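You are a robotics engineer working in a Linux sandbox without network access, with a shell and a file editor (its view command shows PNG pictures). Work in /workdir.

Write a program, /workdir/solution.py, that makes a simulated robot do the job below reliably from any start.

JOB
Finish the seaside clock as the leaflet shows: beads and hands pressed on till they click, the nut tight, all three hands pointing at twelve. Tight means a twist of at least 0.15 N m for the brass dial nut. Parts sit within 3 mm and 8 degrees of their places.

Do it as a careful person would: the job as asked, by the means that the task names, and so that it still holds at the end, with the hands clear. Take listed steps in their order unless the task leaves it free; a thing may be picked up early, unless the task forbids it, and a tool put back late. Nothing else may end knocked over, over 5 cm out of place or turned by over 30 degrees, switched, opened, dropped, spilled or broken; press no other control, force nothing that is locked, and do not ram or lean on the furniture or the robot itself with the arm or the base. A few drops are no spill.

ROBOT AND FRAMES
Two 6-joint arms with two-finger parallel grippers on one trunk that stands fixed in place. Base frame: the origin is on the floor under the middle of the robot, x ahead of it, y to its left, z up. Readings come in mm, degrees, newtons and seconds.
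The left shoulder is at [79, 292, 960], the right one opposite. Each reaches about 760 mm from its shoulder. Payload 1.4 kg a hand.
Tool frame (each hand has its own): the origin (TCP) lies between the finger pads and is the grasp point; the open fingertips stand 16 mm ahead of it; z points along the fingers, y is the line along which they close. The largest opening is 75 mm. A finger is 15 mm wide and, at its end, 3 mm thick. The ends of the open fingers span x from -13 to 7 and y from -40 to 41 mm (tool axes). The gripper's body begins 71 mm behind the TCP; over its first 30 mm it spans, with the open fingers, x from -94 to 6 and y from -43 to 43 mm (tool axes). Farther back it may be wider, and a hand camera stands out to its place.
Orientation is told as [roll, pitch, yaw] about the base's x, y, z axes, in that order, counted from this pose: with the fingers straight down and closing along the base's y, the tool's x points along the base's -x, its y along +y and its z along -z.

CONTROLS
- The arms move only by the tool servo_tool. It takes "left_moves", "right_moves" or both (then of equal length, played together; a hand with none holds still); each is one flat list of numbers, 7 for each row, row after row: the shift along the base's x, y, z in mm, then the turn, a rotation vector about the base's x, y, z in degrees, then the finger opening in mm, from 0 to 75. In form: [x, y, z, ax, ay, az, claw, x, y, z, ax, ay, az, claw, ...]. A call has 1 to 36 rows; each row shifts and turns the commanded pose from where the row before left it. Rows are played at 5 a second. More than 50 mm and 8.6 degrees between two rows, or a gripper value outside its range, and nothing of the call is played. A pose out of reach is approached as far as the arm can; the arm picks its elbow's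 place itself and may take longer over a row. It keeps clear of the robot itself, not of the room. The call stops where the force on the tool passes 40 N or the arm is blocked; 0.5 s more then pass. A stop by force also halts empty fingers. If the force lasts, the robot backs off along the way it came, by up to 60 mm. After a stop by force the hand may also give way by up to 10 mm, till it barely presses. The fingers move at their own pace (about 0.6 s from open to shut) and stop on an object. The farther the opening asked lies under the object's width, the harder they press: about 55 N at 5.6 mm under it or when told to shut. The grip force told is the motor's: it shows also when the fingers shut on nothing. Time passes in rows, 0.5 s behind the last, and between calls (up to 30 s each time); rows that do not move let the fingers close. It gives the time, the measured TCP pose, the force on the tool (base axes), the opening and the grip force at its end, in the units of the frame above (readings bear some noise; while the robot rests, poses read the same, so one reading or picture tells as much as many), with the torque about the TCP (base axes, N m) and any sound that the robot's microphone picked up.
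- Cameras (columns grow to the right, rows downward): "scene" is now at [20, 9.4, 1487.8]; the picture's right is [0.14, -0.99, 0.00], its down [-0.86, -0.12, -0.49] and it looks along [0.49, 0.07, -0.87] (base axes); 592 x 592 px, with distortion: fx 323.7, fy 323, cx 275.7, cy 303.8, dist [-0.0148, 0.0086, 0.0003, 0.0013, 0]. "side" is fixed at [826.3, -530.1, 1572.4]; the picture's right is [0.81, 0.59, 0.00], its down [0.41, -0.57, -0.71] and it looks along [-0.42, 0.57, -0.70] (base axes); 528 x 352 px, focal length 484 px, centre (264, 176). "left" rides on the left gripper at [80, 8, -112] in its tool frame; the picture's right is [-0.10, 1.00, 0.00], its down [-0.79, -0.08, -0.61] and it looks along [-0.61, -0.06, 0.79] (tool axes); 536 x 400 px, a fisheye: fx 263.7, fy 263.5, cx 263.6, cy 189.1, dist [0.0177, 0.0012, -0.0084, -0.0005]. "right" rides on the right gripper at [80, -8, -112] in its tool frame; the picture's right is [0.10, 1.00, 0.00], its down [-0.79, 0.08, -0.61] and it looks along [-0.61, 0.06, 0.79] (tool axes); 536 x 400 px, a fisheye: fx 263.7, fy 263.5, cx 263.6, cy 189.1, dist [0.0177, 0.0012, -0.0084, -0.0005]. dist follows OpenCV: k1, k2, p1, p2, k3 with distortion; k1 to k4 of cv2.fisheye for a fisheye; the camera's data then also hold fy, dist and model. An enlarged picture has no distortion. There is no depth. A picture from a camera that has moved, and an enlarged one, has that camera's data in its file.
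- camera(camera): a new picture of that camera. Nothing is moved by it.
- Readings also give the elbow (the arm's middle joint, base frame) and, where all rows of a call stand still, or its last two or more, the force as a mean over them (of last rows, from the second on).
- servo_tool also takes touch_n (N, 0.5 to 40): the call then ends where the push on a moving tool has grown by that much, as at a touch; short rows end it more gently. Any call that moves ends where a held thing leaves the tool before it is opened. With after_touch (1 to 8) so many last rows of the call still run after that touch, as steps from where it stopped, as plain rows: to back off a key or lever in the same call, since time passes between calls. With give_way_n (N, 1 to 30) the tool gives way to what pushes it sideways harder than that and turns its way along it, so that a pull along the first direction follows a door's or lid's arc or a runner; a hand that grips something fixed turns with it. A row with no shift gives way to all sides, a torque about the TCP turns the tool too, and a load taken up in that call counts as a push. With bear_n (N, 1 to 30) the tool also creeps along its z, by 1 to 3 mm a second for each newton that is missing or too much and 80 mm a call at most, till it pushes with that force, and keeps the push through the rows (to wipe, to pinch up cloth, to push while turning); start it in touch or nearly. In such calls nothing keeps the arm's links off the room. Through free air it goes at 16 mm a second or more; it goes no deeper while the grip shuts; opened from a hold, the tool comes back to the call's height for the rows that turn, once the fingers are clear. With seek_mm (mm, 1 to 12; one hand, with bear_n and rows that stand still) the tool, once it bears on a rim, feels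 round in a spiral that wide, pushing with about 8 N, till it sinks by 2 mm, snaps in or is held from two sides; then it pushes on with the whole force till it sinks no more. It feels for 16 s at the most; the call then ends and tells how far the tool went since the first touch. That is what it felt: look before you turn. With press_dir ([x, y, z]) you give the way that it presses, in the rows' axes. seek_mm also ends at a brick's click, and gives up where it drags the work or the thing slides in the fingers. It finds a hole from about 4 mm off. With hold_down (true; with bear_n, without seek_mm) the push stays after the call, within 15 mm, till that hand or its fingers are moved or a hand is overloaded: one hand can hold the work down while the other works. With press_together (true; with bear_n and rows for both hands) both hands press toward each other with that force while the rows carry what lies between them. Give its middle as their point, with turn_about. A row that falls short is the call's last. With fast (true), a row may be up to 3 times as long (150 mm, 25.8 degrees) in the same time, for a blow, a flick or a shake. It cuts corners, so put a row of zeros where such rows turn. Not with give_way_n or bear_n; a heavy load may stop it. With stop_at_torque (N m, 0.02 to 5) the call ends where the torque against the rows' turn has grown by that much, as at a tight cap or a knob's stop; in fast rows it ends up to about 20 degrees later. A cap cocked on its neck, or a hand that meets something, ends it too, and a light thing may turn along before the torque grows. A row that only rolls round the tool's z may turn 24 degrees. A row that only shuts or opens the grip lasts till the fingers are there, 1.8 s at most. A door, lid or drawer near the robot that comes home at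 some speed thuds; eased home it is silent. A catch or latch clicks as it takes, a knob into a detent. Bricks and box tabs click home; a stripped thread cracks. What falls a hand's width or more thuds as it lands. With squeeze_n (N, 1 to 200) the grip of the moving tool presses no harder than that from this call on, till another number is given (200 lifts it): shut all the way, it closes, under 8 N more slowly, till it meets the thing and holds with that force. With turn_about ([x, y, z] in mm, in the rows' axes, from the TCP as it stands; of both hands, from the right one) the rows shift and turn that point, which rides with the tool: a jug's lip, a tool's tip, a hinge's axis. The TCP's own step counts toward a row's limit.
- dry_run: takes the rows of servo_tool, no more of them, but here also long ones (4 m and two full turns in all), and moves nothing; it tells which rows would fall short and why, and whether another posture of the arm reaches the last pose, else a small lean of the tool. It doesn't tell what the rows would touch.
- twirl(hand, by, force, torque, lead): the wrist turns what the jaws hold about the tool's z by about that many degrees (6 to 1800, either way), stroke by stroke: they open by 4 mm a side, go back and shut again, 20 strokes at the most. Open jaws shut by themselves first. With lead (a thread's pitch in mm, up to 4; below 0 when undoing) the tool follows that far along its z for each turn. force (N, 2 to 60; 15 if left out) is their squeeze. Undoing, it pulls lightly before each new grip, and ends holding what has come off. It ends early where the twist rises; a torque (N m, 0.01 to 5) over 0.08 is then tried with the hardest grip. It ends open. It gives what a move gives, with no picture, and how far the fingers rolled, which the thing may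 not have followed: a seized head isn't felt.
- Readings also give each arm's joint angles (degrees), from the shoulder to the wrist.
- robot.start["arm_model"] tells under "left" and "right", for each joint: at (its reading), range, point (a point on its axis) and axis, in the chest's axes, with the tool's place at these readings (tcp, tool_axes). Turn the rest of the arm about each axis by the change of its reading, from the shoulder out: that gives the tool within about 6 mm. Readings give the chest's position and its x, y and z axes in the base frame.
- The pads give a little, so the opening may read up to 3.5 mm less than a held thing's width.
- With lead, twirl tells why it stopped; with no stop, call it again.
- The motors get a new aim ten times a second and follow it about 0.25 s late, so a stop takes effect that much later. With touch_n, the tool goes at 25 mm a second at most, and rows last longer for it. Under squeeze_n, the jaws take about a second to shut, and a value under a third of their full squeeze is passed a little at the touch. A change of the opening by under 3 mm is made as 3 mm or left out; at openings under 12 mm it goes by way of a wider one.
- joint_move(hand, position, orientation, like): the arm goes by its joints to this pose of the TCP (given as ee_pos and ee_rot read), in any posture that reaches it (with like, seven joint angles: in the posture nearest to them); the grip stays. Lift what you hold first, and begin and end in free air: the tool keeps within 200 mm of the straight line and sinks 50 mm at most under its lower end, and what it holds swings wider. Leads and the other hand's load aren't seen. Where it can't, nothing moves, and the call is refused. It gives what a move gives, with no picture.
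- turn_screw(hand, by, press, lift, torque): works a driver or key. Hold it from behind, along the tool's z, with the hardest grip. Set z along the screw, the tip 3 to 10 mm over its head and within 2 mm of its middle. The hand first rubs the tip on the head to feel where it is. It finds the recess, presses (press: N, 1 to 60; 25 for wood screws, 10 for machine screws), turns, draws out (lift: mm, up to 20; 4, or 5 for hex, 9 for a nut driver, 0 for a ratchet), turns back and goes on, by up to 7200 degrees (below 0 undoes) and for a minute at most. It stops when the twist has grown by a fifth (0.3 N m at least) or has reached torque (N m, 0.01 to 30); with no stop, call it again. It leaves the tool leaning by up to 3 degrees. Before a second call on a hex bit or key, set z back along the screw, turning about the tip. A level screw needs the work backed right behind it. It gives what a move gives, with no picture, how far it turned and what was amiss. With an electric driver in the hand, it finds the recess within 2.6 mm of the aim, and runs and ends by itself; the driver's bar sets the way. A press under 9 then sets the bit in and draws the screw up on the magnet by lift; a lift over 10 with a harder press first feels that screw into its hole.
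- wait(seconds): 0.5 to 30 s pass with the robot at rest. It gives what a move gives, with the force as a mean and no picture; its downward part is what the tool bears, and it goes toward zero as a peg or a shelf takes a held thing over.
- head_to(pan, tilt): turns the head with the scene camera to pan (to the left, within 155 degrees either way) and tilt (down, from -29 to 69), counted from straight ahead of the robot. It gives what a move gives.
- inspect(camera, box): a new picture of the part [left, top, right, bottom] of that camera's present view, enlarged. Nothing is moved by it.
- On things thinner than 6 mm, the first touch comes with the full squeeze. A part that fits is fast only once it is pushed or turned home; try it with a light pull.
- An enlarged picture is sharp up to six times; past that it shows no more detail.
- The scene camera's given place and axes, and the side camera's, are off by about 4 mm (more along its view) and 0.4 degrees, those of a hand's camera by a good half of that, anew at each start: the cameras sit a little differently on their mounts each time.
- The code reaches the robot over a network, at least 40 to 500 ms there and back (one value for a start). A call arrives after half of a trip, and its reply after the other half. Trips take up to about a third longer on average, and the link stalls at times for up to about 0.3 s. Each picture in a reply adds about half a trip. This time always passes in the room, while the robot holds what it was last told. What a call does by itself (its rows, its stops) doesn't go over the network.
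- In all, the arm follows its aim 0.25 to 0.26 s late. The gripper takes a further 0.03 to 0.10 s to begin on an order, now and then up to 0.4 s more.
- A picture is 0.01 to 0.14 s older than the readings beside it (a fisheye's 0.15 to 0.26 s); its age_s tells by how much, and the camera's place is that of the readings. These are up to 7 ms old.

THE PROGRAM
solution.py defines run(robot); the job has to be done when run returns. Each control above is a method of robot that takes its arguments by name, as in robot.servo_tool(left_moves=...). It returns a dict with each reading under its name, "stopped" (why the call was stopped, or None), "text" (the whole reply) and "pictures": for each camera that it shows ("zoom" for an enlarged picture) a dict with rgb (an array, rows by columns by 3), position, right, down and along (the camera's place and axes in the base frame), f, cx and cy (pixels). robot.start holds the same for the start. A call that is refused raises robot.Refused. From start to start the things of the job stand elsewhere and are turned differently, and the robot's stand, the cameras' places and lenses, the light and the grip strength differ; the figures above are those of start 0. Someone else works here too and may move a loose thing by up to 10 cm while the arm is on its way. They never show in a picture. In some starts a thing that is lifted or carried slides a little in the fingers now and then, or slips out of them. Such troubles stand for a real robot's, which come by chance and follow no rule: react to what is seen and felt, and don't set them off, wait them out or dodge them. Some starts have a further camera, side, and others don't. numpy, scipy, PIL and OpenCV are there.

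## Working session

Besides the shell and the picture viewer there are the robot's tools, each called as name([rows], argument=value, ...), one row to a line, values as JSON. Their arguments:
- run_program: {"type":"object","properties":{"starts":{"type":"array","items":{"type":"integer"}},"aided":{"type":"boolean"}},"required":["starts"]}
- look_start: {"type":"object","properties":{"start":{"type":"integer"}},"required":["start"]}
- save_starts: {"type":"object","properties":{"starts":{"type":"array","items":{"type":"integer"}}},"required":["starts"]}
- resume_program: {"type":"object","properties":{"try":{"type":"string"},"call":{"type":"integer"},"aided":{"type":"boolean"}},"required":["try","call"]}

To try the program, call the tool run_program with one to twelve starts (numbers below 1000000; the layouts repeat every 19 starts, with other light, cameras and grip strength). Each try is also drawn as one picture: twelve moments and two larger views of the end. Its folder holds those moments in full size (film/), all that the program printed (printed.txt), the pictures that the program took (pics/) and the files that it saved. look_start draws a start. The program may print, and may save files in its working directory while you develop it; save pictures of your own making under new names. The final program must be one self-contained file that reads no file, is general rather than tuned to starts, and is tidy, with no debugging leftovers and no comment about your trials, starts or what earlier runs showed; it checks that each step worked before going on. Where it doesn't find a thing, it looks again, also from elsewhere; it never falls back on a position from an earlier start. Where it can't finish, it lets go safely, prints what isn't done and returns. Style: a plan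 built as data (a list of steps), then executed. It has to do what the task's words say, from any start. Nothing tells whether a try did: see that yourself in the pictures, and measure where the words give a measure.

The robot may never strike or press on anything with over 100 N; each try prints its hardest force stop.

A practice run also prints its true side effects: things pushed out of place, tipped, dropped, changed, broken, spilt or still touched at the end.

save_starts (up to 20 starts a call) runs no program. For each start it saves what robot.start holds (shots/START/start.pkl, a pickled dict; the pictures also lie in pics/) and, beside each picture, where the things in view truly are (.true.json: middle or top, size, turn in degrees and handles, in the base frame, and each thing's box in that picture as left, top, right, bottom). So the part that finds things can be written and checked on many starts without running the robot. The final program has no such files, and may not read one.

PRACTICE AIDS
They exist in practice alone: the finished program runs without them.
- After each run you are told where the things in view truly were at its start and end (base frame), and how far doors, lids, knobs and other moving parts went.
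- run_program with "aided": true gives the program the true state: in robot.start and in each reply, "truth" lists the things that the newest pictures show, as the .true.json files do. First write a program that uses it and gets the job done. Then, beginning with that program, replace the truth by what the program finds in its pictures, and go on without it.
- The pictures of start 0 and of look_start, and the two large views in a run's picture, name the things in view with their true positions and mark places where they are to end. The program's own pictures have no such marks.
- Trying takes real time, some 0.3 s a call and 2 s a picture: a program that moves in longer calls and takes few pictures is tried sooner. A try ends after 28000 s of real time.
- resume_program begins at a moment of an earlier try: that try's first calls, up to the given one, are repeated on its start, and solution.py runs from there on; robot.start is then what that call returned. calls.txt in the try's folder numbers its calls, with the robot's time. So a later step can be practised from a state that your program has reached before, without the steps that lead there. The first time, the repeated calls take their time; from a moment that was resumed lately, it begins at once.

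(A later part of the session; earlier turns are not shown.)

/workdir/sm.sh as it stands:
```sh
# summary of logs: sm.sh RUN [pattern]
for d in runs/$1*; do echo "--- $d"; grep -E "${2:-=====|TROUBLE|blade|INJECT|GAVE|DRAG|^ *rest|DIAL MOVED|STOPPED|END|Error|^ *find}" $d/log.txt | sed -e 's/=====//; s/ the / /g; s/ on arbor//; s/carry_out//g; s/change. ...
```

```bash
cd /workdir && cat src/f_bench.py src/g_plan.py
```

```text
# -------------------------------------------------------------------- plan

Post = namedtuple("Post", "name foot ledges")
ARBOR = Post("the arbor", np.zeros(3), (30.8, 27.3, 21.0, 14.0))
PINS = {hour: Post(f"the pin at {hour}", pin_foot(hour), (PIN_HEIGHT,)) for hour in range(1, 13)}
POSTS = (ARBOR, *PINS.values())


class Step(namedtuple("Step", "kind post seat fastening")):
    """A part goes over a post till its underside is at the height of its seat, and is then made fast."""

    @property
    def pose(self):
        return pose(self.post.foot + UP * self.seat)

    def gap(self, part):
        """How far a part is above the seat."""
        return part.T[2, 3] - DIAL_Z - self.seat

    def __str__(self):
        return f"the {self.kind.name} on {self.post.name}"


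PLAN = [
    Step(RED, PINS[12], 0.0, "click"),
    *(Step(YELLOW, PINS[hour], 0.0, "click") for hour in (3, 6, 9)),
    *(Step(PINK, PINS[hour], 0.0, "click") for hour in (1, 5, 7, 11)),
    *(Step(WHITE, PINS[hour], 0.0, "click") for hour in (2, 4, 8, 10)),
    Step(COLLAR, ARBOR, 0.0, None),
    Step(NUT, ARBOR, 10.5, "screw"),
    Step(HOUR, ARBOR, 15.0, "click"),
    Step(MINUTE, ARBOR, 21.3, "click"),
    Step(SECOND, ARBOR, 27.5, "click"),
]


# ------------------------------------------------------------------- bench

def block(x0, x1, y0, y1, top):
    return (x0 + x1) / 2, (y0 + y1) / 2, (x1 - x0) / 2, (y1 - y0) / 2, 0.0, top


def disc(centre, radius, top):
    return centre[0], centre[1], 0.0, 0.0, radius, top


def beside(solids, points):
    """Level distance of each point from each block or disc; below zero inside it."""
    over = np.abs(np.asarray(points)[..., None, :2] - solids[:, :2]) - solids[:, 2:4]
    return np.linalg.norm(np.maximum(over, 0), axis=-1) + np.minimum(over.max(-1), 0) - solids[:, 4]


def clearance(solids, points):
    """How far points are from the nearest solid, which is taken to be a little wider than it is."""
    return np.hypot(np.maximum(beside(solids, points) - 2, 0), np.maximum(points[:, 2:] - solids[:, 5], 0)).min(1)


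# The work place, in the frame of the dial as it first stands: table, board, the collar's stand and the hands' rails.
SURFACES = np.array([block(-225, 160, -595, 595, 740), block(-175, 125, -340, 340, 751), disc((-106, 272), 10, 758)]
                    + [block(-24, 62, y - 4.5, y + 4.5, 759) for y in (166, 231, 296)])
# The leaflet, the shelf and the wall.
FURNITURE = np.array([block(165, 400, -200, 200, 1050), block(-900, 900, -900, -600, 1500),
                      block(-900, 900, 640, 900, 1500)])
ROBOT_BASE = np.array([block(-300, 164, -420, 420, 862)] + [disc(foot, 58, 1020) for foot in SHOULDER.values()])


class Bench:
    """What stands and lies round the dial."""

    def __init__(self, dial):
        self.dial, self.frame = dial, shifted(dial.T, -DIAL_Z * UP)
        self.loose, self.fitted, self.empty_spots = [], [], []
        self.update()

    def local(self, points):
        return apply(inverse(self.frame), points)

    def fitted_parts(self):
        return [part._replace(T=self.dial.T @ part.T) for part in self.fitted]

    def update(self):
        """Gather the solids anew."""
        self.surfaces = np.vstack([SURFACES, disc(self.local(self.dial.centre), DIAL_RADIUS, DIAL_Z)])
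        things = [disc(self.local(apply(self.dial.T, post.foot)), 3, DIAL_Z + post.ledges[0]) for post in POSTS]
        for part in self.loose + self.fitted_parts():
            shape, T = part.kind.shape, inverse(self.frame) @ part.T
            things.append(disc(apply(T, shape.middle), shape.radius, apply(T, shape.hub.hull)[:, 2].max()))
        self.things = np.array(things)

    def ground(self, point):
        """The height of the surface under a point."""
        return self.surfaces[beside(self.surfaces, self.local(point)) < 4, 5].max(initial=SURFACES[0, 5])

    def rested(self, part, eye):
        """A sighted part, moved along the line of sight onto the likeliest surface, and levelled if it lies flat."""
        shape, axes, middle = part.kind.shape, part.T[:3, :3], middle_of(part)
        if lies_flat(part):
            axes = swing(axes[:, 2], UP * np.sign(axes[2, 2])) @ axes
        drop, choices = shape.hub.drop(axes), []
        for top in {self.ground(point) for point in [middle, *(middle + 14 * circle(8))]}:
            T = at_height(pinned(middle, shape.middle, axes), shape.middle, eye, top + drop)
            borne = self.ground(apply(T, shape.middle)) == top or not lies_flat(part)
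            choices.append((abs(top + drop - middle[2]) + 12 * (not borne), T))
        return part._replace(T=min(choices, key=lambda choice: choice[0])[1])

    def _others(self, target):
        return self.things[level_distance(self.things[:, :3], self.local(target)) > 7]

    def clearance(self, points, target):
        """How far points are from everything but the things at the target."""
        return clearance(np.vstack([self.surfaces, FURNITURE, self._others(target)]), self.local(points))

    def room(self, points, target):
        """Level distance of points from the nearest edge or thing, but for the things at the target."""
        return np.abs(beside(np.vstack([self.surfaces, self._others(target)]), self.local(points))).min(-1)

    def free_spots(self, room):
        """Places on the board or table with so much level, free room round them."""
        spots = apply(self.frame, level_grid(np.arange(-140, 111, 25), np.arange(-475, 476, 25), 0).reshape(-1, 3))
        spots = [np.r_[spot[:2], self.ground(spot)] for spot in spots[self.room(spots, self.dial.centre) > room]]
        return [spot for spot in spots if spot[2] < DIAL_Z]

    def note(self, parts, eye, sure=False):
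        """Take in sighted parts; sure sightings replace what was thought to lie there."""
        parts = [self.rested(part, eye) for part in sorted(parts, key=lambda part: -part.score)
                 if beside(SURFACES[:1], self.local(middle_of(part)))[0] < 0
                 and (sure or all(level_distance(middle_of(part), spot) > 10 for spot in self.empty_spots))]
        ranked = parts + self.loose if sure else sorted(parts + self.loose, key=lambda part: -part.score)
        self.loose = [part for part in distinct(ranked)
                      if all(level_distance(middle_of(part), middle_of(other)) > other.kind.shape.radius + 3
                             for other in self.fitted_parts())]
        self.update()

    def forget(self, part):
        self.loose = [other for other in self.loose if level_distance(middle_of(other), middle_of(part)) > 6]
        self.update()

    def dismiss(self, part):
        """Forget a part, and pay no heed to what seems to lie there till it is seen from close by."""
        self.empty_spots.append(middle_of(part))
        self.forget(part)


# ------------------------------------------------------------------ grasps

Way = namedtuple("Way", "cost arm grip goal")
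NO_WAY = Way(np.inf, None, None, None)
TILTS = range(-36, 45, 4)
FINGER_ROOM = 12.0


def cheapest(ways):
    return min(ways, key=lambda way: way.cost, default=NO_WAY)


def as_held(part, tool):
    return part._replace(T=inverse(tool) @ part.T)


class Grip(namedtuple("Grip", "heading tilt pinch", defaults=[None])):
    """How the fingers meet a part. In a tight place they pinch it with their corners, from deep (0) to barely (1)."""

    @property
    def axes(self):
        return attitude(self.heading, self.tilt)

    @property
    def point(self):
        """The point of the fingers' ends that goes beside the part's middle."""
        return np.array([np.clip(1 + self.tilt / 7.5, -3, 5) if self.pinch is None else -4, 0, 16])

    def width(self, part):
        return np.ptp(apply(part.T, part.kind.shape.hub.hull) @ self.axes[:, 1])

    def on(self, part):
        """The tool's pose on a part."""
        shape, axes, point = part.kind.shape.hub, self.axes, self.point
        by_faces = abs(axes[:, 1] @ part.T[:3, 2]) > 0.7
        highest = shape.radius / 2 if by_faces else abs(part.T[2, 2]) * shape.height / 2 - 2.3
        tips = np.interp(self.pinch or 0, [0, 1], [-0.45 * shape.drop(part.T[:3, :3]), highest])
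        return pinned(middle_of(part) + UP * (tips - ((FINGER_END - point) @ axes[2]).min()), point, axes)


class Touch(namedtuple("Touch", "heading tilt pull")):
    """How the tips of the shut fingers come down on a part, to draw it by the given pull."""

    @property
    def point(self):
        return FINGER_END[np.argmin(FINGER_END[:-1] @ attitude(0, self.tilt)[2])] * [min(abs(self.tilt) / 8, 1), 1, 1]

    def on(self, part):
        top = apply(part.T, part.kind.shape.hub.hull)[:, 2].max()
        spot = np.r_[(middle_of(part) + 2 * unit(self.pull))[:2], top + 3]
        return pinned(spot, self.point, attitude(self.heading, self.tilt))


@lru_cache
def tool_outline(width):
    """Points on the tool, both open and shut on this width, and the room that each of them needs."""
    fingers = [point for z in (15.3, 13, 10, 6, 0, -8, -16, -27, -45, -71) for side in (-1, 1)
               for opening in (width, width + FINGER_ROOM) for point in finger_cut(z, side, opening, 4)]
    body = [(x, y, z) for x in (-94, -44, 6) for y in (-80, 0, 80) for z in (-75, -110)]
    camera = np.vstack([circle(8), circle(8)[:, [0, 2, 1]]]) * 22 + [80, 0, -112]
    points = np.vstack([fingers, body, camera])
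    return points, np.interp(points[:, 2], [-71, 5], [6.0, 0.5])


def strain(arm, bench, T, width):
    """What speaks against a tool pose; infinite where it is out of reach or the tool would touch something."""
    if joints_for(arm.hand, T)[1] < -15:
        return np.inf
    cost = ((tool_tilt(T) - 12) / 20) ** 2
    for goal in (aloft(T), T):
        q, spare = arm.joints_to(goal, 1)
        room = min((q - JOINT_LOW).min(), (JOINT_HIGH - q).min())
        if spare < 3 or room < 3:
            return np.inf
        cost += 5 / spare + (5 / room) ** 2 + (q[5] / 90) ** 2 + (q[4] / 40) ** 2
    points, needs = tool_outline(round(width))
    gap = np.min([bench.clearance(apply(T, points), apply(T, [0, 0, 16])),
                  clearance(ROBOT_BASE, apply(T, points) - arm.errors[6:9]),
                  clearance(ROBOT_BASE, apply(forward(arm.hand, q), points))] / needs)
    cost += sum(30 * np.exp(-np.sum((difference(T, goal) / [20, 20, 60, 8, 8, 8]) ** 2)) for goal in arm.unreached)
    return cost + 3 / gap ** 2 if gap > 1 else np.inf


def headings_for(arm, point, step=15):
    return radial(arm.hand, point)[0] + step * np.arange(-(105 // step), 105 // step + 1)


def grip_headings(arm, part, tilt):
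    """The headings in which the fingers can close on a part, each with what speaks against it."""
    if not part.kind.shape.round:
        return [(heading_of(part.T[:3, 0]) + side + offset, min((offset / 4) ** 2, 6 + abs(offset) / 9) + side / 180)
                for side in (0, 180) for offset in (0, -5, 5, -10, 10, -20, 20, -32, 32, -45, 45)
                if abs(offset) <= max(20 + tilt, 20) and abs(part.T[2, 1]) < 0.25]
    if lies_flat(part):
        return [(heading, 0.0) for heading in headings_for(arm, middle_of(part))]
    sides = (0, 180, 90, 270) if abs(lean_of(part) - 90) < FLAT else (0, 180)
    return [(heading_of(part.T[:3, 2]) + side + offset, (offset / 6) ** 2)
            for side in sides for offset in (-20, -10, 0, 10, 20)]


def ways_to_take(arm, bench, part, pinch=None):
    """The grips in which an arm can take a part; of those that hold it alike, only the best."""
    ways = []
    for tilt in TILTS:
        grips = [(Grip(heading, tilt, pinch), cost) for heading, cost in grip_headings(arm, part, tilt)]
        found = [Way(cost + strain(arm, bench, grip.on(part), grip.width(part)), arm, grip, None)
                 for grip, cost in grips]
        ways += [cheapest(found)] if part.kind.shape.round and lies_flat(part) else found
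    return [way for way in ways if way.cost < np.inf]


def way_to_reach(arms, bench, part):
    """The best grip on a part that is in its place on the dial."""
    way = cheapest(way for arm in arms for way in ways_to_take(arm, bench, part))
    if way.cost == np.inf:
        raise Trouble(f"the place of the {part.kind.name} is out of reach")
    return way


def way_to_seat(arm, bench, load, step):
    """The best way to put a held part on its post; the goal is the part's pose in the dial's frame.

    A blade has to show between the fingers, for a hand cannot be turned once it has clicked.
    """
    seat = bench.dial.T @ step.pose
    spins = [0.0] if abs(load.T[1, 0]) < 0.3 else []
    if load.kind.shape.round:
        spins = headings_for(arm, seat[:3, 3]) - tool_heading(arm.hand, seat @ inverse(load.T))
    ways = []
    for spin in spins:
        goal = step.pose @ pose([0, 0, 0], turn([0, 0, spin]))
        T = shifted(bench.dial.T @ goal @ inverse(load.T), 3 * UP)
        ways.append(Way(strain(arm, bench, T, 2 * load.kind.shape.radius), arm, None, goal))
    return cheapest(ways)


def awkwardness(part):
    """What speaks against letting go of a part as it is held. A hand set on the tip of its blade tips over."""
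    lean = lean_of(part)
    halfway = 20 + ((lean - 90) / 5) ** 2 if part.kind.shape.round else np.interp(lean, [60, 82, 90], [15, 35, 99])
    return min((lean / 8) ** 2, halfway, 60 + ((180 - lean) / 8) ** 2)


def resting(load, axes, spot):
    """The tool's pose with these axes at which its load, or else the fingers, just reach down to a spot."""
    T = pinned(spot, middle_of(load), axes)
    lowest = min(apply(T @ load.T, load.kind.shape.hull)[:, 2].min(), apply(T, FINGER_END)[:, 2].min() - 1.5)
    return shifted(T, UP * (spot[2] - lowest))


def rest_tilts(load):
    """The tilts of the tool at which a held part can be let go, each after what speaks against it; best first."""
    tilts = TILTS if load.kind.shape.round else range(-60, 65, 4)
    return sorted((awkwardness(load._replace(T=pose(UP, attitude(0, tilt)) @ load.T)), tilt) for tilt in tilts)


def way_to_rest(arm, bench, load, taker):
    """How and at which free spot an arm had best put its load down for the taker."""
    def bother(spot):
        return (sum(((radial(one.hand, spot)[1] - 330) / 60) ** 2 for one in (arm, taker))
                + (max(340 - spot[0], 0) / 40) ** 2 + level_distance(spot, arm.tool[:3, 3]) / 200)

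    shape, spots, best = load.kind.shape, [], NO_WAY
    for spot in sorted(bench.free_spots(np.abs(shape.hull).max() + 18), key=bother):
        if len(spots) < 5 and all(level_distance(spot, other) > 40 for other in spots):
            spots.append(spot)
    for (cost, tilt), spot in itertools.product(rest_tilts(load), spots):
        cost += bother(spot)
        for heading in headings_for(arm, spot, 21) if cost < best.cost else ():
            T = resting(load, attitude(heading, tilt), spot)
            astray = 0 if shape.round else (wrap(heading_of((T @ load.T)[:, 0]) - bench.dial.heading) / 50) ** 2
            way = Way(cost + astray + strain(arm, bench, T, 2 * shape.radius), arm, Grip(heading, tilt), spot)
            best = cheapest([best, way])
    return best


def way_to_fetch(arms, bench, part, step, relay_cost):
    """How to take a part, and the arm that is to have it next. A way with no goal means: lay it down better first."""
    ideal = way_to_reach(arms, bench, part._replace(T=bench.dial.T @ step.pose))
    for pinch in (None, 0, 0.5, 1):
        takes = sorted((way for arm in arms for way in ways_to_take(arm, bench, part, pinch)), key=lambda way: way.cost)
        if takes:
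            break
    if not takes:
        return NO_WAY, None
    direct = NO_WAY
    for take in takes if lean_of(part) < FLAT and pinch is None else ():
        if take.cost + ideal.cost < direct.cost:
            seating = way_to_seat(take.arm, bench, as_held(part, take.grip.on(part)), step)
            direct = cheapest([direct, take._replace(cost=take.cost + seating.cost, goal=seating.goal)])
    if direct.cost < takes[0].cost + ideal.cost + relay_cost:
        return direct, direct.arm
    way = cheapest(take._replace(cost=take.cost + rest_tilts(as_held(part, take.grip.on(part)))[0][0])
                   for take in takes)
    return way, ideal.arm if lean_of(part) < FLAT else way.arm


def way_to_drag(arms, bench, part):
    """How to draw a part into the open, so that it comes to lie flat."""
    middle, downhill = middle_of(part), part.T[:3, 2] * np.sign(part.T[2, 2] - 0.2)
    pull = max(25 * circle(18), key=lambda pull: (bench.room(middle + np.outer([0.2, 0.5, 1], pull), middle).mean()
                                                  + 0.5 * pull @ downhill))
    touches = [(arm, Touch(heading, tilt, pull)) for arm in arms for heading in headings_for(arm, middle)
               for tilt in TILTS]
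    return cheapest(Way(strain(arm, bench, touch.on(part), 0), arm, touch, None) for arm, touch in touches)


def widest_stroke(arms, bench, part):
    """The grip from which a seated part can be turned farthest clockwise; the goal is that angle."""
    ways = []
    for arm, tilt in itertools.product(arms, range(0, 41, 5)):
        outward, half = radial(arm.hand, middle_of(part))[0], 0
        while half < 80 and all(strain(arm, bench, Grip(outward + side * (half + 10), tilt).on(part),
                                       2 * part.kind.shape.radius) < 4.5 for side in (-1, 1)):
            half += 10
        if half:
            ways.append(Way(tilt - half, arm, Grip(outward + half, tilt), 2 * half))
    if not ways:
        raise Trouble(f"the {part.kind.name} is out of reach")
    return cheapest(ways)
```

```bash
cd /workdir && ls runs | tr '\n' ' '; echo; cat t11.py; echo ------; cat t13.py; echo ------; cat reg.py; echo -----; cat dev.py; echo ----; cat exp_drop.py; cat ed.py
```

```text
002_start0 003_start0 004_start0 004_start15 004_start4 005_start0 006_start0 007_start0 007_start4 008_start0 009_start0 010_start0 011_start0 012_start0 013_start0 014_start19 014_start22 014_start24 014_start29 014_start31 014_start37 015_start0 015_start1 015_start3 015_start5 016_start0 016_start5 016_start6 017_start0 018_start0 018_start5 019_start38 019_start42 019_start45 019_start46 020_start0 021_start57 021_start58 021_start60 021_start62 021_start69 021_start75 022_start76 022_start77 022_start81 022_start83 022_start86 022_start88 022_start91 022_start94 
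from dev import *
from S import *
import time
L=runlog('022_start83')
T=[e for e in L[:22] if e['tag']=='tile']; e=min(T,key=lambda e:level_distance(e['P'],e['dial'][:3,3])); d=Dial(e['v'],e['dial'][:3,3]); print(difference(d.T,e['dial']).round(1))
for i in range(6,12):
    v=L[i]['v']; out=[]
    for reach in (15,25,40):
      t0=time.process_time(); o=[]
      for a in (0,3,-3,6,-6,9,-9):
        r=d.locate(v,v.T@pose([0,0,0],turn([a,0,0])),reach); o.append('-' if r is None else '%d'%a)
        if r is not None: out.append(difference(r,v.T))
      print(i,reach,' '.join(o),'%.2fs'%((time.process_time()-t0)/7),end=' | ')
    print(np.mean(out,0).round(1) if out else '',np.ptp(out,axis=0).round(1) if out else '')
------
from dev import *
from S import *
from reg import bench_of
import re,sys,time
from multiprocessing import Pool
def ps(p): return 'None' if p is None else '%s%.2f%s'%(p.kind.name[0],p.score,('' if lean_of(p)<6 else '/%d'%lean_of(p))+('' if p.kind.shape.round else 'h%d'%heading_of(p.T[:,0])))
def f(d):
    L=runlog(d); out=[]; t0=time.process_time(); n=0
    for l in open(f'runs/{d}/log.txt'):
        m=re.match(r' ?examine (\d+) ',l)
        if not m or int(m[1])+1>=len(L): continue
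        w,e=L[int(m[1])],L[int(m[1])+1]
        if 'frame' not in w or 'kind' not in e or 'frame' in e: continue
        p=Part(kind_of(w['kind']),w['T'],0); kinds=[k for k in KINDS if k.shape is p.kind.shape]
        F=Finder(e['v'],middle_of(p),bench_of(w).ground,float(sys.argv[1])); s=F.recognise(middle_of(p),kinds,6,least=SHOWS); n+=1
        if s is None or s.score<SURE or not lies_flat(p): s=F.recognise(middle_of(p),kinds,6,True,least=SHOWS)
        out.append(ps(s).split('h',2)[0] if 0 else ps(s) if s and s.kind is p.kind and alike(s,p) else '[%s:%s was %s]'%(m[1],ps(s),ps(p)[5:]))
    return d[:3]+d[9:]+' %.1fs '%((time.process_time()-t0)/max(n,1))+' '.join(out).replace('0.','.')
cv2.setNumThreads(0)
for r in Pool(2).imap(f,[os.path.basename(x) for a in sys.argv[2:] for x in sorted(glob.glob('runs/'+a+'*'))]): print(r)
------
"""survey + examine regression"""
from dev import *
from S import *
import re,sys,time
from multiprocessing import Pool
def bench_of(e):
    d=Dial.__new__(Dial); d.T=e['dial']; b=Bench(d); b.frame=e['frame']; b.update(); return b
def ps(p): return 'None' if p is None else '%s%.2f%s'%(p.kind.name[0],p.score,'' if lean_of(p)<10 else '/%d'%lean_of(p))
def survey(d):
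    L=runlog(d); T=[e for e in L if e['tag']=='tile'][:10]
    if not T or 'frame' not in T[0]: return d+' no tiles'
    b=bench_of(T[0]); lay=int(d.split('start')[1])%19; t0=time.process_time()
    b.note([p for e in T for p in Finder(e['v'],e['P'],b.ground).everything(125,LEAN)],T[0]['v'].eye)
    c,a=board(lay); M=pose([*c,0],turn([0,0,a]))@inverse(b.frame); left=list(b.loose); miss=[]; sc=[]
    for t in things(lay):
        k=[k for k in KINDS[:6] if k.name.split()[0] in t['name'].split() and ('bead' in k.name)==('bead' in t['name'])]
        if not k: continue
        m=[i for i,p in enumerate(left) if level_distance(apply(M,middle_of(p)),np.array(t['centre']))<12 and p.kind is k[0] and abs(lean_of(p)-t['tilt'])<25]
        if m: sc.append(left.pop(m[0]).score)
        else: miss.append('%s/%d'%(k[0].name,t['tilt']))
    return '%s L%d %.0fs min %.2f miss %s other %s'%(d,lay,time.process_time()-t0,min(sc),miss,[ps(p) for p in left])
def exam(d):
    L=runlog(d); out=[]
    for l in open(f'runs/{d}/log.txt'):
        m=re.match(r' *examine (\d+) ',l)
        if not m: continue
        e=L[int(m[1])]
        if 'frame' not in e: continue
        j=Job.__new__(Job); j.bench=bench_of(e); p=Part(kind_of(e['kind']),e['T0'],0)
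        s=j.identify(p,e['v']); was=None if l.strip().endswith('None') else Part(p.kind,e['T'],0)
        same=s is not None and was is not None and s.kind is was.kind and alike(s,was)
        out.append(ps(s) if same else '[%s:%s was %s]'%(m[1],ps(s),ps(was)))
    return d+' '+' '.join(out)
LEAN=KINDS if 'lean' in sys.argv[1] else ()
if __name__=='__main__':
    ds=[os.path.basename(x) for a in sys.argv[2:] for x in sorted(glob.glob('runs/'+a+'*'))]
    cv2.setNumThreads(0)
    for r in Pool(2).imap(exam if sys.argv[1]=='exam' else survey,ds): print(r,flush=True)
-----
import json,pickle,glob,os
import numpy as np, cv2
from PIL import Image
from scipy.spatial.transform import Rotation as Rot
def load(p):
    d=json.load(open(p+'.json'))
    for k in ('position','right','down','along','dist'):
        if k in d: d[k]=np.array(d[k],float)
    d['rgb']=np.array(Image.open(p+'.png').convert('RGB'))
    return d
def ray(d,u,v):
    r=(u-d['cx'])/d['f']*d['right']+(v-d['cy'])/d['f']*d['down']+d['along']
    return r/np.linalg.norm(r)
def onz(d,u,v,z):
    r=ray(d,u,v); return d['position']+r*(z-d['position'][2])/r[2]
def tri(obs):
    A=np.zeros((3,3));b=np.zeros(3)
    for d,u,v in obs:
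        r=ray(d,u,v);P=np.eye(3)-np.outer(r,r);A+=P;b+=P@d['position']
    return np.linalg.solve(A,b)
def things(i):
    th={}
    for f in glob.glob(f'shots/{i}/pics/*.true.json'):
        for t in json.load(open(f))['things']:
            th[(t['name'],tuple(t['centre']))]=t
    return list(th.values())
def start(i): return pickle.load(open(f'shots/{i}/start.pkl','rb'))
def R2(a):
    a=np.radians(a);return np.array([[np.cos(a),-np.sin(a)],[np.sin(a),np.cos(a)]])
def und(d,u,v):
    K=np.array([[d['f'],0,d['cx']],[0,d.get('fy',d['f']),d['cy']],[0,0,1]])
    p=cv2.undistortPoints(np.array([[[u,v]]],float),K,d['dist'])[0,0]
    return p[0]*d['f']+d['cx'],p[1]*d['f']+d['cy']
def board(i):
    t={x['name']:x for x in things(i%19)}
    a=t['hour hand']['yaw']+90
    return np.array(t['minute hand']['centre'][:2])-R2(a)@(R2(-8)@(np.array([402,381])-[413.5,151.4])),a
def proj(d,P):
    M=np.array([d['right'],d['down'],d['along']]);X=(np.atleast_2d(P)-d['position'])@M.T
    K=np.array([[d['f'],0,d['cx']],[0,d.get('fy',d['f']),d['cy']],[0,0,1]])
    return cv2.projectPoints(X,np.zeros(3),np.zeros(3),K,d.get('dist',np.zeros(5)))[0][:,0]
def logv(path):
    import S
    L=pickle.load(open(path,'rb'))
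    for e in L:
        if 'view' in e:
            v=S.View.__new__(S.View); v.blinds=[]; v.__dict__.update(e['view']); e['v']=v
            if v.rgb.ndim<3: v.rgb=cv2.imdecode(v.rgb,1)
    return L
def grid(ims,out,cols=4,size=400):
    ims=[cv2.resize(np.ascontiguousarray(i),(size,int(size*i.shape[0]/i.shape[1])),interpolation=cv2.INTER_AREA) for i in ims]
    h=max(i.shape[0] for i in ims); rows=(len(ims)+cols-1)//cols
    W=np.zeros((rows*h,cols*size,3),np.uint8)
    for k,i in enumerate(ims): W[(k//cols)*h:(k//cols)*h+i.shape[0],(k%cols)*size:(k%cols+1)*size]=i
    Image.fromarray(W).save(out)

def overlay(v,shape,T,col=(0,255,0),crop=None,scale=1):
    im=cv2.resize(v.rgb,None,fx=scale,fy=scale,interpolation=cv2.INTER_CUBIC) if scale!=1 else v.rgb.copy()
    im=np.ascontiguousarray(im)
    P,_=shape.edges(T,v.eye,72); uv=(v.project(P)+.5)*scale-.5
    for u in uv: cv2.circle(im,tuple(np.rint(u*8).astype(int).tolist()),8,col,-1,cv2.LINE_AA,3)
    if crop:
        c=np.rint((uv.max(0)+uv.min(0))/2).astype(int); r=int(crop*np.ptp(uv,axis=0).max()/2)
        im=cv2.copyMakeBorder(im,r,r,r,r,cv2.BORDER_CONSTANT); c=np.clip(c,0,[im.shape[1]-2*r,im.shape[0]-2*r]); im=im[c[1]:c[1]+2*r,c[0]:c[0]+2*r]
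    return im
def shape_of(e):
    import S
    sh=S.Shape.__new__(S.Shape); sh.__dict__.update(e['shape']); return sh
def dial_pics(d):
    f=sorted(glob.glob(d+'/pics/*.png'))
    k=f.index([x for x in f if 'scene' in x and not os.path.basename(x).startswith('000')][0])
    return load(f[k][:-4]),load(f[k+1][:-4])
def runlog(d):
    return [e for f in sorted(glob.glob(f'runs/{d}/log[0-9]*.pkl')) for e in logv(f)]
def kind_of(n):
    import S
    return [k for k in S.KINDS if k.name==n][0]
----
_thread=Job.thread; DROPPED={}; RNG=[None]
def thread(j,step):
    arm=j.arm
    if RNG[0] is None:
        RNG[0]=np.random.default_rng(int(j.link.robot.start['pictures']['scene']['rgb'].sum())); RNG.append(RNG[0].random()<SHARE); say('DROPS',RNG[1])
    if RNG[1] and DROPPED.get(str(step),0)<NDROP:
        DROPPED[str(step)]=DROPPED.get(str(step),0)+1
        way=way_to_seat(arm,j.bench,j.load,step)
        route=arm._route(shifted(j.dial.T@way.goal@inverse(j.load.T),UP*(step.post.ledges[0]-step.seat+14)))
        Q=np.array([arm.links]+[arm.joints_to(T)[0] for T in route]); u=RNG[0].uniform(0.5,3.9); k=int(u)
        arm.trace(route[:k]+[arm.tool_at(Q[k]+(Q[k+1]-Q[k])*(u-k))]); say('INJECT at %.1f'%u,j.bench.local(middle_of(j.carried)))
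        arm.claw=arm.opening+5; j.load=None; arm.trace(route[k:4]); raise Trouble('injected')
    return _thread(j,step)
Job.thread=thread
_persist=Job.persist
def persist(j,a):
    try: return _persist(j,a)
    except Trouble as e: say('GAVE UP',e); print('gave up',e); return Part(RED,pose(UP,turn([0,0,90])),0)
Job.persist=persist
def sub(f,a,b):
    f='src/'+f; s=open(f).read(); assert s.count(a)==1,(f,a,s.count(a)); open(f,'w').write(s.replace(a,b))
def between(f,a,b,new):
    f='src/'+f; s=open(f).read(); i=s.index(a); j=s.index(b,i) if b else len(s); open(f,'w').write(s[:i]+new+s[j:])
```

```bash
cd /workdir && sh sm.sh 022 '' 100 1800
```

```text
--- runs/022_start76
hour call 50 t 85.9;find hour s0.65 lean0 hd8 [364.8 444.2 759. ];INJECT at 2.2 [ 20.9 184.8 820.6];TROUBLE injected | call 78 pic 33 | thread;hour AGAIN call 94 t 137.4;find hour s0.51 lean31 hd1 [410.3 330. 754.8];DRAG call 116;find hour s0.38 lean33 hd2 [408.9 331.3 754.9];DRAG call 131;find hour s0.31 lean35 hd-167 [409.8 330.9 755.2];find hour s0.44 lean32 hd4 [409. 331.2 754.9];DRAG call 150;find hour s0.35 lean37 hd-1 [410. 330.7 755.4];DRAG call 167;find hour s0.40 lean34 hd12 [410.5 330.6 755. ];DRAG call 184;find hour s0.35 lean33 hd15 [410.4 331. 755. ];find hour s0.36 lean36 hd-167 [409.6 330.9 755.3];find hour s0.41 lean33 hd14 [410. 331.5 754.9];DRAG call 209;find hour s0.23 lean33 hd-2 [409.9 331. 755. ];DRAG call 225;find hour s0.35 lean35 hd-164 [411.9 331.4 755.2];DRAG call 240;find hour s0.56 lean0 hd48 [412.4 333.9 751. ];rest 3.3 hd 46 tilt 24 lean 4 [317. 568.9 740. ];find hour s0.61 lean0 hd-2 [319.6 572.9 740. ];blade 98 held off12 1.4 in tool 1.9;blade 105 FINAL off12 -0.3 in tool 1.4;minute call 323 t 530.8;find minute s0.64 lean0 hd7 [373.9 379.9 759. ];INJECT at 1.1 [ -6.5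 221.7 818.1];TROUBLE injected | call 338 pic 109 | thread;minute AGAIN call 354 t 566.0;find minute s0.73 lean0 hd23 [382.6 354.1 751. ];blade 129 held off12 0.6 in tool 0.5;TROUBLE dial is not where it was | call 461 pic 141 | thread thread sight;rest 3.1 hd 25 tilt 16 lean 3 [317. 568.9 740. ];minute AGAIN call 483 t 773.4;find minute s0.57 lean0 hd26 [327.2 576. 740. ];blade 163 held off12 -0.0 in tool -0.3;sight 177 True [ 2.8 4. -0.3 0.4 -0.4 0.6] DIAL MOVED [24. 5.3 0. 0. 0. -1.3];TROUBLE dial is not where it was | call 619 pic 181 | thread thread sight;rest 1.9 hd 7 tilt 20 lean 2 [365.5 222.2 751. ];minute AGAIN call 645 t 1023.9;find minute s0.71 lean0 hd7 [385.6 2

--- runs/022_start77
hour call 46 t 72.1;find hour s0.66 lean0 hd5 [403.4 280. 759. ];INJECT at 2.3 [ 28.6 173.8 825.3];TROUBLE injected | call 76 pic 31 | thread;hour AGAIN call 92 t 118.3;find hour s0.64 lean0 hd-15 [457.1 182.7 751. ];blade 51 held off12 -2.9 in tool -4.5;sight 57 True [ 1.9 2.5 0.8 -0.1 -0. 0.6] DIAL MOVED [18.4 7.9 0. 0. 0. 1.1];sight 64 True [ 0. 0. -0.5 -0. -0. 0. ] DIAL MOVED [9. 1.4 0. 0. 0. 0.4];sight 66 True [-0.1 -0. 0.9 0.1 -0.1 -0. ] DIAL MOVED [17.6 2.4 0. 0. 0. 0.5];sight 70 True [ 3.4 3.4 2.4 -0.2 0. 0.5] DIAL MOVED [25.9 3.4 0. 0. 0. 1.1];sight 77 True [-0.2 -0.2 -3. 0.3 -0.3 0. ] DIAL MOVED [11.7 5.3 0. 0. 0. 6.9];TROUBLE hour does not go over arbor | call 337 pic 94 | thread thread;rest 2.9 hd 24 tilt 36 lean 5 [359.5 431.9 740. ];hour AGAIN call 359 t 460.8;find hour s0.41 lean0 hd6 [360.5 433.6 740. ];blade 116 held off12 -2.5 in tool -3.5;sight 125 True [ 1.3 2.4 1. -0.1 -0.2 0.7] DIAL MOVED [17.2 4.7 0. 0. 0. -2.7];sight 132 True [ 0.1 0. -0.9 -0.1 0.2 -0. ] DIAL MOVED [12.1 4. 0. 0. 0. -2.1];sight 133 True [-3.7 -0.3 2.4 0.5 -5.8 0. ] DIAL MOVED [18.1 2.5 0.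 0. 0. -2.1];sight 160 True [ 4.8 -3. 0.8 -0.1 -0.2 -0.3] DIAL MOVED [ 7.9 -1.4 0. 0. 0. -0.2];TROUBLE hour does not go over arbor | call 664 pic 180 | thread thread;rest 2.0 hd 24 tilt 28 lean 4 [359.5 431.9 740. ];hour AGAIN call 690 t 879.8;find hour s0.35 lean18 hd65 [459.2 472.5 742.3];if NC[0]>CAP[0]: raise RuntimeError('cap');RuntimeError: cap;END call 701 cpu 53;

--- runs/022_start81
hour call 46 t 64.8;find hour s0.65 lean0 hd-0 [552.5 247.2 759. ];INJECT at 3.5 [ 17.8 50.5 822.3];TROUBLE injected | call 81 pic 32 | thread;hour AGAIN call 97 t 112.5;find hour s0.55 lean0 hd1 [576.9 0.6 773.4];blade 52 held off12 0.9 in tool 0.8;blade 59 FINAL off12 0.5 in tool 1.1;minute call 146 t 170.2;find minute s0.66 lean0 hd-0 [552.9 182.3 759. ];INJECT at 2.9 [ 17.2 84.9 822.8];TROUBLE injected | call 165 pic 63 | thread;minute AGAIN call 181 t 207.2;find minute s0.57 lean0 hd-2 [578.9 36.8 773.4];blade 83 held off12 0.4 in tool 1.7;blade 94 FINAL off12 0.5 in tool 1.4;second call 237 t 277.7;find second s0.63 lean0 hd0 [552.9 117.5 759. ];INJECT at 3.7 [ 0.9 16.6 815.5];TROUBLE injected | call 254 pic 98 | thread;second AGAIN call 270 t 306.3;find second s0.68 lean0 hd-4 [561.8 -30.3 773.4];TROUBLE fingers did not shut on second | call 289 pic 114 | fetch pick shut_on;second AGAIN call 305 t 353.2;find second s0.63 lean0 hd-4 [563.9 -31.9 773.4];find second s0.44 lean55 hd131 [559.5 -34.5 778.7];find second s0.41 lean56 hd132 [560.1 -35.4 778.7];find second s0.43 lean0 hd-7 [564.1 -33.1 773.4];find second s0.45 lean55 hd143 [559.1 -33.9 778.7];find second s0.40 lean55 hd134 [559.7 -34.8 778.6];find second s0.44 lean55 hd146 [558.9 -33.7 778.6];if NC[0]>CAP[0]: raise RuntimeError('cap');RuntimeError: cap;END call 701 cpu 163;

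--- runs/022_start83
TROUBLE prepare left camera does not show dial | call 32 pic 11 | prepare calibrate;TROUBLE prepare left camera does not show dial | call 82 pic 34 | prepare calibrate;TROUBLE prepare left camera does not show dial | call 130 pic 56 | prepare calibrate;TROUBLE prepare left camera does not show dial | call 180 pic 79 | prepare calibrate;hour call 242 t 382.5;find hour s0.67 lean0 hd-8 [515.8 187. 759. ];INJECT at 1.2 [ 4. 277.8 822.8];TROUBLE injected | call 275 pic 122 | thread;hour AGAIN call 291 t 441.6;find hour s0.75 lean0 hd-8 [527.2 166.8 751. ];TROUBLE fingers did not shut on hour | call 309 pic 138 | fetch pick shut_on;hour AGAIN call 325 t 497.0;find hour s0.76 lean0 hd4 [527.5 169. 751. ];DRAG call 337;find hour s0.68 lean0 hd5 [532.6 166.3 751. ];rest 8.8 hd -21 tilt 40 lean 5 [ 327.5 -538.5 740. ];find hour s0.54 lean0 hd1 [528.5 173.4 751. ];find hour s0.69 lean0 hd-71 [ 331.5 -540.6 740. ];blade 169 held off12 16.3 in tool 18.0;TROUBLE hour has shifted in fingers | call 400 pic 169 | thread thread;rest 1.7 hd -42 tilt 16 lean 2 [ 327.5 -538.5 740. ];hour AGAIN call 422 t 683.9;find hour s0.76 lean0 hd-22 [ 327.5 -537.9 740. ];blade 191 held off12 -1.2 in tool -1.4;blade 198 FINAL off12 -0.0 in tool -1.5;minute call 467 t 751.6;find minute s0.63 lean0 hd-9 [506.4 122.7 759. ];INJECT at 3.2 [ 16.4 59.7 824.2];TROUBLE injected | call 486 pic 202 | thread;minute AGAIN call 502 t 798.7;find minute s0.56 lean0 hd-9 [505.3 -49.4 773.4];blade 222 held off12 1.8 in tool 2.5;blade 229 FINAL off12 -0.0 in tool 2.5;second call 554 t 881.6;find second s0.66 lean0 hd-9 [496.7 58.2 759. ];INJECT at 0.9 [ -9.2 164.3 816.7];TROUBLE injected | call 571 pic 233 | thread;second AGAIN call 587 t 925.8;TROUBLE second does not sit | call 597 pic 249 | seated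;second AGAIN call 61

--- runs/022_start86
hour call 46 t 63.1;find hour s0.70 lean0 hd-1 [410.1 300.5 759. ];INJECT at 3.8 [ 7.2 20. 822.6];TROUBLE injected | call 79 pic 32 | thread;hour AGAIN call 95 t 105.0;find hour s0.61 lean0 hd-0 [423.3 23.1 773.4];rest 2.9 hd 24 tilt 0 lean 4 [356.9 431.1 740. ];find hour s0.69 lean0 hd4 [356.8 432.1 740. ];blade 58 held off12 -1.9 in tool -2.0;blade 65 FINAL off12 -0.3 in tool -2.4;minute call 153 t 176.1;find minute s0.64 lean0 hd-1 [409.3 235.5 759. ];INJECT at 0.5 [-11.8 230.5 798.4];TROUBLE injected | call 170 pic 69 | thread;minute AGAIN call 186 t 203.7;find minute s0.65 lean0 hd-1 [409.6 235.8 759. ];blade 89 held off12 0.8 in tool 2.4;blade 96 FINAL off12 -0.3 in tool 2.0;second call 236 t 263.4;find second s0.66 lean0 hd-5 [408.7 170.5 759. ];INJECT at 2.8 [ 5.9 70.1 820.8];TROUBLE injected | call 253 pic 100 | thread;second AGAIN call 269 t 290.3;TROUBLE second does not sit | call 279 pic 116 | seated;second AGAIN call 295 t 314.6;TROUBLE second does not sit | call 305 pic 132 | seated;second AGAIN call 321 t 339.6;TROUBLE second does not sit | call 331 pic 148 | seated;second AGAIN call 347 t 363.6;TROUBLE second does not sit | call 357 pic 164 | seated;GAVE UP second does not sit;END call 359 cpu 61;

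--- runs/022_start88
hour call 46 t 71.0;find hour s0.60 lean0 hd8 [358. 469.5 759. ];INJECT at 1.0 [ -9.7 297.2 819.1];TROUBLE injected | call 74 pic 31 | thread;hour AGAIN call 90 t 115.9;find hour s0.61 lean0 hd7 [358.2 470.3 759. ];blade 51 held off12 0.2 in tool 0.4;blade 58 FINAL off12 1.0 in tool 0.5;minute call 132 t 178.5;find minute s0.64 lean0 hd-8 [368. 405.3 759. ];INJECT at 3.1 [ 13. 72.2 820.5];TROUBLE injected | call 147 pic 62 | thread;minute AGAIN call 163 t 209.1;find minute s0.57 lean0 hd20 [414.2 254.7 773.4];blade 82 held off12 0.8 in tool 0.4;blade 89 FINAL off12 0.2 in tool 0.5;second call 211 t 274.0;find second s0.63 lean0 hd9 [378. 341.3 759. ];INJECT at 2.2 [ 3.9 104.6 819.1];TROUBLE injected | call 228 pic 93 | thread;second AGAIN call 244 t 305.4;TROUBLE second does not sit | call 254 pic 109 | seated;second AGAIN call 270 t 335.4;find second s0.47 lean0 hd-147 [400.5 282.9 751. ];find second s0.43 lean0 hd-149 [388.8 274.5 773.4];STOPPED stopped in row 3 (left): force on tool passed its limit at 41 N (the readings are from after;TROUBLE left arm was stopped: stopped in row 3 (left): force on tool passed its limit at 41 N (the r;second AGAIN call 306 t 385.0;TROUBLE second does not sit | call 316 pic 141 | seated;second AGAIN call 332 t 414.1;find second s0.50 lean0 hd-147 [400.5 283. 751. ];find second s0.44 lean0 hd-148 [388.8 274.6 773.4];STOPPED stopped in row 2 (left): force on tool passed its limit at 42 N (the readings are from after;TROUBLE left arm was stopped: stopped in row 2 (left): force on tool passed its limit at 42 N (the r;GAVE UP left arm was stopped: stopped in row 2 (left): force on tool passed its limit at 42 N (the r;END call 354 cpu 65;

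--- runs/022_start91
hour call 48 t 64.7;find hour s0.64 lean0 hd-5 [397.6 263.3 759. ];INJECT at 2.1 [ 23.9 200.4 824.3];TROUBLE injected | call 83 pic 34 | thread;hour AGAIN call 99 t 109.5;find hour s0.74 lean0 hd-4 [425.1 163.7 751. ];blade 54 held off12 -0.4 in tool -0.1;blade 61 FINAL off12 -0.0 in tool -0.2;minute call 139 t 158.6;find minute s0.66 lean0 hd-4 [393.5 198.5 759. ];INJECT at 1.2 [ -2.8 221.2 818.9];TROUBLE injected | call 157 pic 65 | thread;minute AGAIN call 173 t 187.4;find minute s0.53 lean37 hd-5 [400.2 188.9 755.1];DRAG call 195;find minute s0.25 lean35 hd11 [401.5 189.7 754.9];find minute s0.51 lean32 hd-22 [398.5 189.5 754.6];DRAG call 214;find minute s0.44 lean0 hd-27 [400.6 187.7 751. ];TROUBLE fingers did not shut on minute | call 247 pic 100 | fetch pick shut_on;minute AGAIN call 263 t 312.4;find minute s0.55 lean0 hd-27 [401.3 186.7 751. ];DRAG call 273;find minute s0.35 lean0 hd-26 [402.4 188.6 751. ];TROUBLE fingers did not shut on minute | call 311 pic 122 | fetch pick shut_on;minute AGAIN call 327 t 394.1;find minute s0.61 lean0 hd-26 [400.8 186.7 751. ];DRAG call 337;find minute s0.40 lean0 hd-25 [401.5 188.8 751. ];TROUBLE fingers did not shut on minute | call 379 pic 144 | fetch pick shut_on;minute AGAIN call 395 t 478.4;find minute s0.58 lean0 hd-26 [400.9 186.3 751. ];DRAG call 405;find minute s0.42 lean0 hd-25 [400.6 187.1 751. ];TROUBLE fingers did not shut on minute | call 431 pic 163 | fetch pick shut_on;GAVE UP fingers did not shut on minute;second call 431 t 537.5;find second s0.68 lean0 hd-8 [389.2 133.8 759. ];INJECT at 3.8 [ 2. 8.4 821.8];TROUBLE injected | call 448 pic 167 | thread;second AGAIN call 464 t 570.6;find second s0.67 lean180 hd-24 [395.1 1.9 780.3];rest 50.7 hd 126 tilt -60 lean 76 [378.3 420. 740. ];STOPPED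 stopped in row 33 (

--- runs/022_start94
hour call 46 t 70.7;find hour s0.65 lean0 hd4 [518.2 380.7 759. ];INJECT at 3.6 [ 8.8 37.6 818.7];TROUBLE injected | call 73 pic 31 | thread;hour AGAIN call 89 t 113.2;find hour s0.60 lean0 hd4 [552.9 124.3 773.4];blade 51 held off12 -0.3 in tool -0.0;blade 58 FINAL off12 -0.3 in tool -1.1;minute call 126 t 163.4;find minute s0.60 lean0 hd4 [522.5 315.9 759. ];STOPPED stopped in row 4 (left): held thing left tool; commanded pose is now measured one;TROUBLE part slipped from left | call 143 pic 62 | thread trace _send;minute AGAIN call 159 t 192.1;find minute s0.33 lean0 hd24 [507.6 326.4 751. ];find minute s0.27 lean89 hd19 [506.9 325.8 757.8];find minute s0.42 lean49 hd-4 [506.3 331.5 756.1];DRAG call 189;find minute s0.38 lean88 hd18 [500.3 326.7 757.7];find minute s0.43 lean49 hd-5 [501.5 333.3 756.1];DRAG call 290;find minute s0.27 lean89 hd16 [495.2 324.1 757.8];find minute s0.38 lean0 hd29 [500.2 328.4 751. ];find minute s0.26 lean87 hd21 [486.4 327. 757.8];find minute s0.41 lean15 hd25 [498.3 330.4 752.7];TROUBLE minute is not where it was | call 318 pic 128 | fetch approach gauge;minute AGAIN call 334 t 442.3;find minute s0.34 lean0 hd25 [507.6 326.6 751. ];find minute s0.40 lean48 hd-4 [506. 330.3 756.1];DRAG call 348;find minute s0.37 lean88 hd18 [499.5 325.4 757.7];find minute s0.40 lean52 hd-5 [501.5 332.6 756.3];DRAG call 369;find minute s0.32 lean0 hd22 [500.4 326.9 751. ];find minute s0.30 lean89 hd-0 [484.7 323.5 757.8];find minute s0.33 lean15 hd32 [500.4 328.6 752.7];find minute s0.34 lean89 hd-2 [488.1 327. 757.7];find minute s0.34 lean51 hd-5 [497.8 332.7 756.3];find minute s0.33 lean0 hd23 [500. 330. 751.];find minute s0.26 lean90 hd-1 [486.2 324. 757.8];find minute s0.38 lean18 hd-3 [500. 329.8 753.1];find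 minute s0.40 lean94 hd-1 [490.2 328.1 758.
```

```bash
cd /workdir && awk '/hour hand on the arbor AGAIN call 92/,/TROUBLE/' runs/022_start77/log.txt | cut -c1-150 | head -75
```

```text
===== the hour hand on the arbor AGAIN call 92 t 118.3
 sight 42 True [-0.8  1.1 -0.5  0.   0.2  0.2] 
 refit 44 0.02 [ 0.1 -0.8 -0.6  0.1  0.3 -0. ] tool [ 6.  -5.8 38.8] w 74.9
on_post None
find hour hand s0.64 lean0 hd-15 [457.1 182.7 751. ]
way left cost 1.4 hd -15 tilt 12 pinch None direct 0.9s
examine 45 hour hand s0.64 lean0 hd-15 [457.1 182.7 751. ] -> hour hand s0.69 lean0 hd-17 [457.1 183.9 751. ]
refit 46 0.54 [ 0.8 -0.3 -1.2  0.1  0.1  0. ] tool [ 6.3  2.9 46.2] w 45.0
correct 1.1
settle True 1 [0.8 0.3 0.4]
refit 47 0.47 [-0.6 -0.7  0.9  0.   0.1  0. ] tool [ 4.  -1.3 17.4] w 27.0
correct -0.6
refit 48 0.48 [-0.5  1.3 -0.1 -0.   0.1  0.1] tool [ 4.4 -0.2 17.3] w 14.0
THREAD call 111
 sight 49 True [-0.7 -1.1 -0.9 -0.1 -0.1 -0.2] 
  refit 50 0.52 [-0.  -0.  -0.2 -2.2  2.9  0. ] tool [ 4.4 -0.2 17.5] w 14.0
 load True [-1.5 -1.9 28.9] -0.4
 blade 51 held off12 -2.9 in tool -4.5 change [-0.2  1.9 -2.6]
 settle False 4 [ 0.6 -0.7  0.6]
 sight 52 True [ 0.6  1.1 -0.3 -0.   0.1  0.1] 
 settle False 10 [-0.4 -0.2 -0.8]
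 press 3.0 [-0.   0.2 12.5] [3.04, -2.94, 5.21]
 sight 53 True [ 0.8 -0.2  0.8  0.  -0.1 -0. ] 
  refit 54 0.51 [-0.1 -0.  -0.   0.6 -0.1  0. ] tool [ 4.6 -0.2 17.5] w 14.0
 load True [ 0.7 -0.  -1.7] 0.2
 press 6 [ 0.6  0.2 12.3] [0.03, -0.24, 7.88]
 press 9 [-0.3  0.4 11. ] [0.35, -0.37, 11.17]
 press 12 [-0.7  1.  10.3] [-0.17, -0.27, 12.76]
 press 16 [-1.1  1.2  9.3] [2.04, -2.62, 18.31]
 press 20 [-3.1  2.5  7.3] [1.06, -1.98, 20.86]
 press 24 [-4.3  2.9  5.3] [0.54, -1.0, 24.9]
 press 28 [-6.   4.1  0.5] [2.52, -2.85, 27.87]
 press 31 [-6.3  4.5 -1.4] [1.78, -2.84, 31.17]
 press 0 [ 0.1 -0.8 12.5] [-0.74, 0.45, 3.85]
 settle False 4 [-5.9  2.1 -1.7]
 sight 55 True [-2.5 -2.5 -0.8 -0.1  0.3 -0.4] 
 settle False 10 [8.1 4.3 2.3]
 press 3.0 [ 8.8  3.2 20. ] [-5.24, 1.02, 2.84]
 sight 56 False [0. 0. 0. 0. 0. 0.] 
 sight 57 True [ 1.9  2.5  0.8 -0.1 -0.   0.6] DIAL MOVED [18.4  7.9  0.   0.   0.   1.1]
  refit 58 0.20 [ 0.5  0.2 -0.   1.3  2.3  0.7] tool [10.   0.4  7.5] w 13.9
  refit 59 0.24 [ 0.2 -0.1  0.4  0.9 -5.2 -0.5] tool [8.6 0.3 7. ] w 13.9
  refit 60 0.22 [-0.3 -0.   1.5  0.3  5.   1.6] tool [9.4 0.5 5.9] w 13.9
  refit 61 0.17 [ 0.6 -0.  -0.3  2.4 -4.9 -1.2] tool [10.8  0.2  7.4] w 13.9
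  refit 62 0.04 [-0.  -0.8 -2.   0.9  0.1 -0.9] tool [12.7 -0.6  8.1] w 13.9
 load False [-8.2 -0.6  5.8] -1.5
 press 0 [-8.  -0.7 21.2] [-2.68, -1.05, 1.98]
 settle False 4 [0.3 0.8 1.7]
 sight 63 False [0. 0. 0. 0. 0. 0.] 
 sight 64 True [ 0.   0.  -0.5 -0.  -0.   0. ] DIAL MOVED [9.  1.4 0.  0.  0.  0.4]
 settle False 10 [ 8.3 -0.7  4.8]
 press 3.0 [ 9.5 -1.4 26.7] [0.57, -1.49, 5.49]
 sight 65 False [0. 0. 0. 0. 0. 0.] 
 sight 66 True [-0.1 -0.   0.9  0.1 -0.1 -0. ] DIAL MOVED [17.6  2.4  0.   0.   0.   0.5]
  refit 67 0.29 [ 0.5 -0.3 -0.3 -0.7  3.8  0.1] tool [10.4 -0.1  7.3] w 13.9
 load True [-7.8 -2.1 12.3] -0.2
 press 0 [-7.  -1.5 29. ] [0.87, -1.43, 1.01]
 settle False 4 [-3.9  1.   3.8]
 sight 68 True [-3.7 -3.6 -0.1 -0.1  0.1 -0.6] 
 settle False 10 [15.6 -1.9  1. ]
 press 3.0 [16.3 -3.5 19.3] [-15.11, 3.5, 13.62]
 sight 69 False [0. 0. 0. 0. 0. 0.] 
 sight 70 True [ 3.4  3.4  2.4 -0.2  0.   0.5] DIAL MOVED [25.9  3.4  0.   0.   0.   1.1]
  refit 71 0.22 [-0.3  0.2  1.3 -1.5  6.8 -0.1] tool [10.1  0.2  6. ] w 13.1
  refit 72 0.08 [-0.1  0.2  0.1  0.1  1.6  0.7] tool [8.9 0.1 7.4] w 13.1
  refit 73 0.08 [-0.3  2.8  5.3  0.7  0.2  0.5] tool [7.1 2.7 2.8] w 13.1
  refit 74 0.39 [ 0.2  0.6 -0.   1.   1.9 -0.7] tool [10.8  0.4  7. ] w 13.1
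  refit 75 0.06 [ 0.4 -2.4 -2.  -1.1  2.8  0.4] tool [12.6 -2.6  8. ] w 13.1
 load True [-6.4 -0.2  6.8] 0.7
 press 0 [-0.6 -1.6 22.9] [-15.95, 4.68, 8.42]
 settle False 4 [6.1 5.2 0.2]
 sight 76 False [0. 0. 0. 0. 0. 0.] 
 sight 77 True [-0.2 -0.2 -3.   0.3 -0.3  0. ] DIAL MOVED [11.7  5.3  0.   0.   0.   6.9]
 settle False 10 [-2.5  2.7  1.6]
 press 3.0 [-3.3  3.8 22.6] [-3.25, 2.95, 2.88]
```

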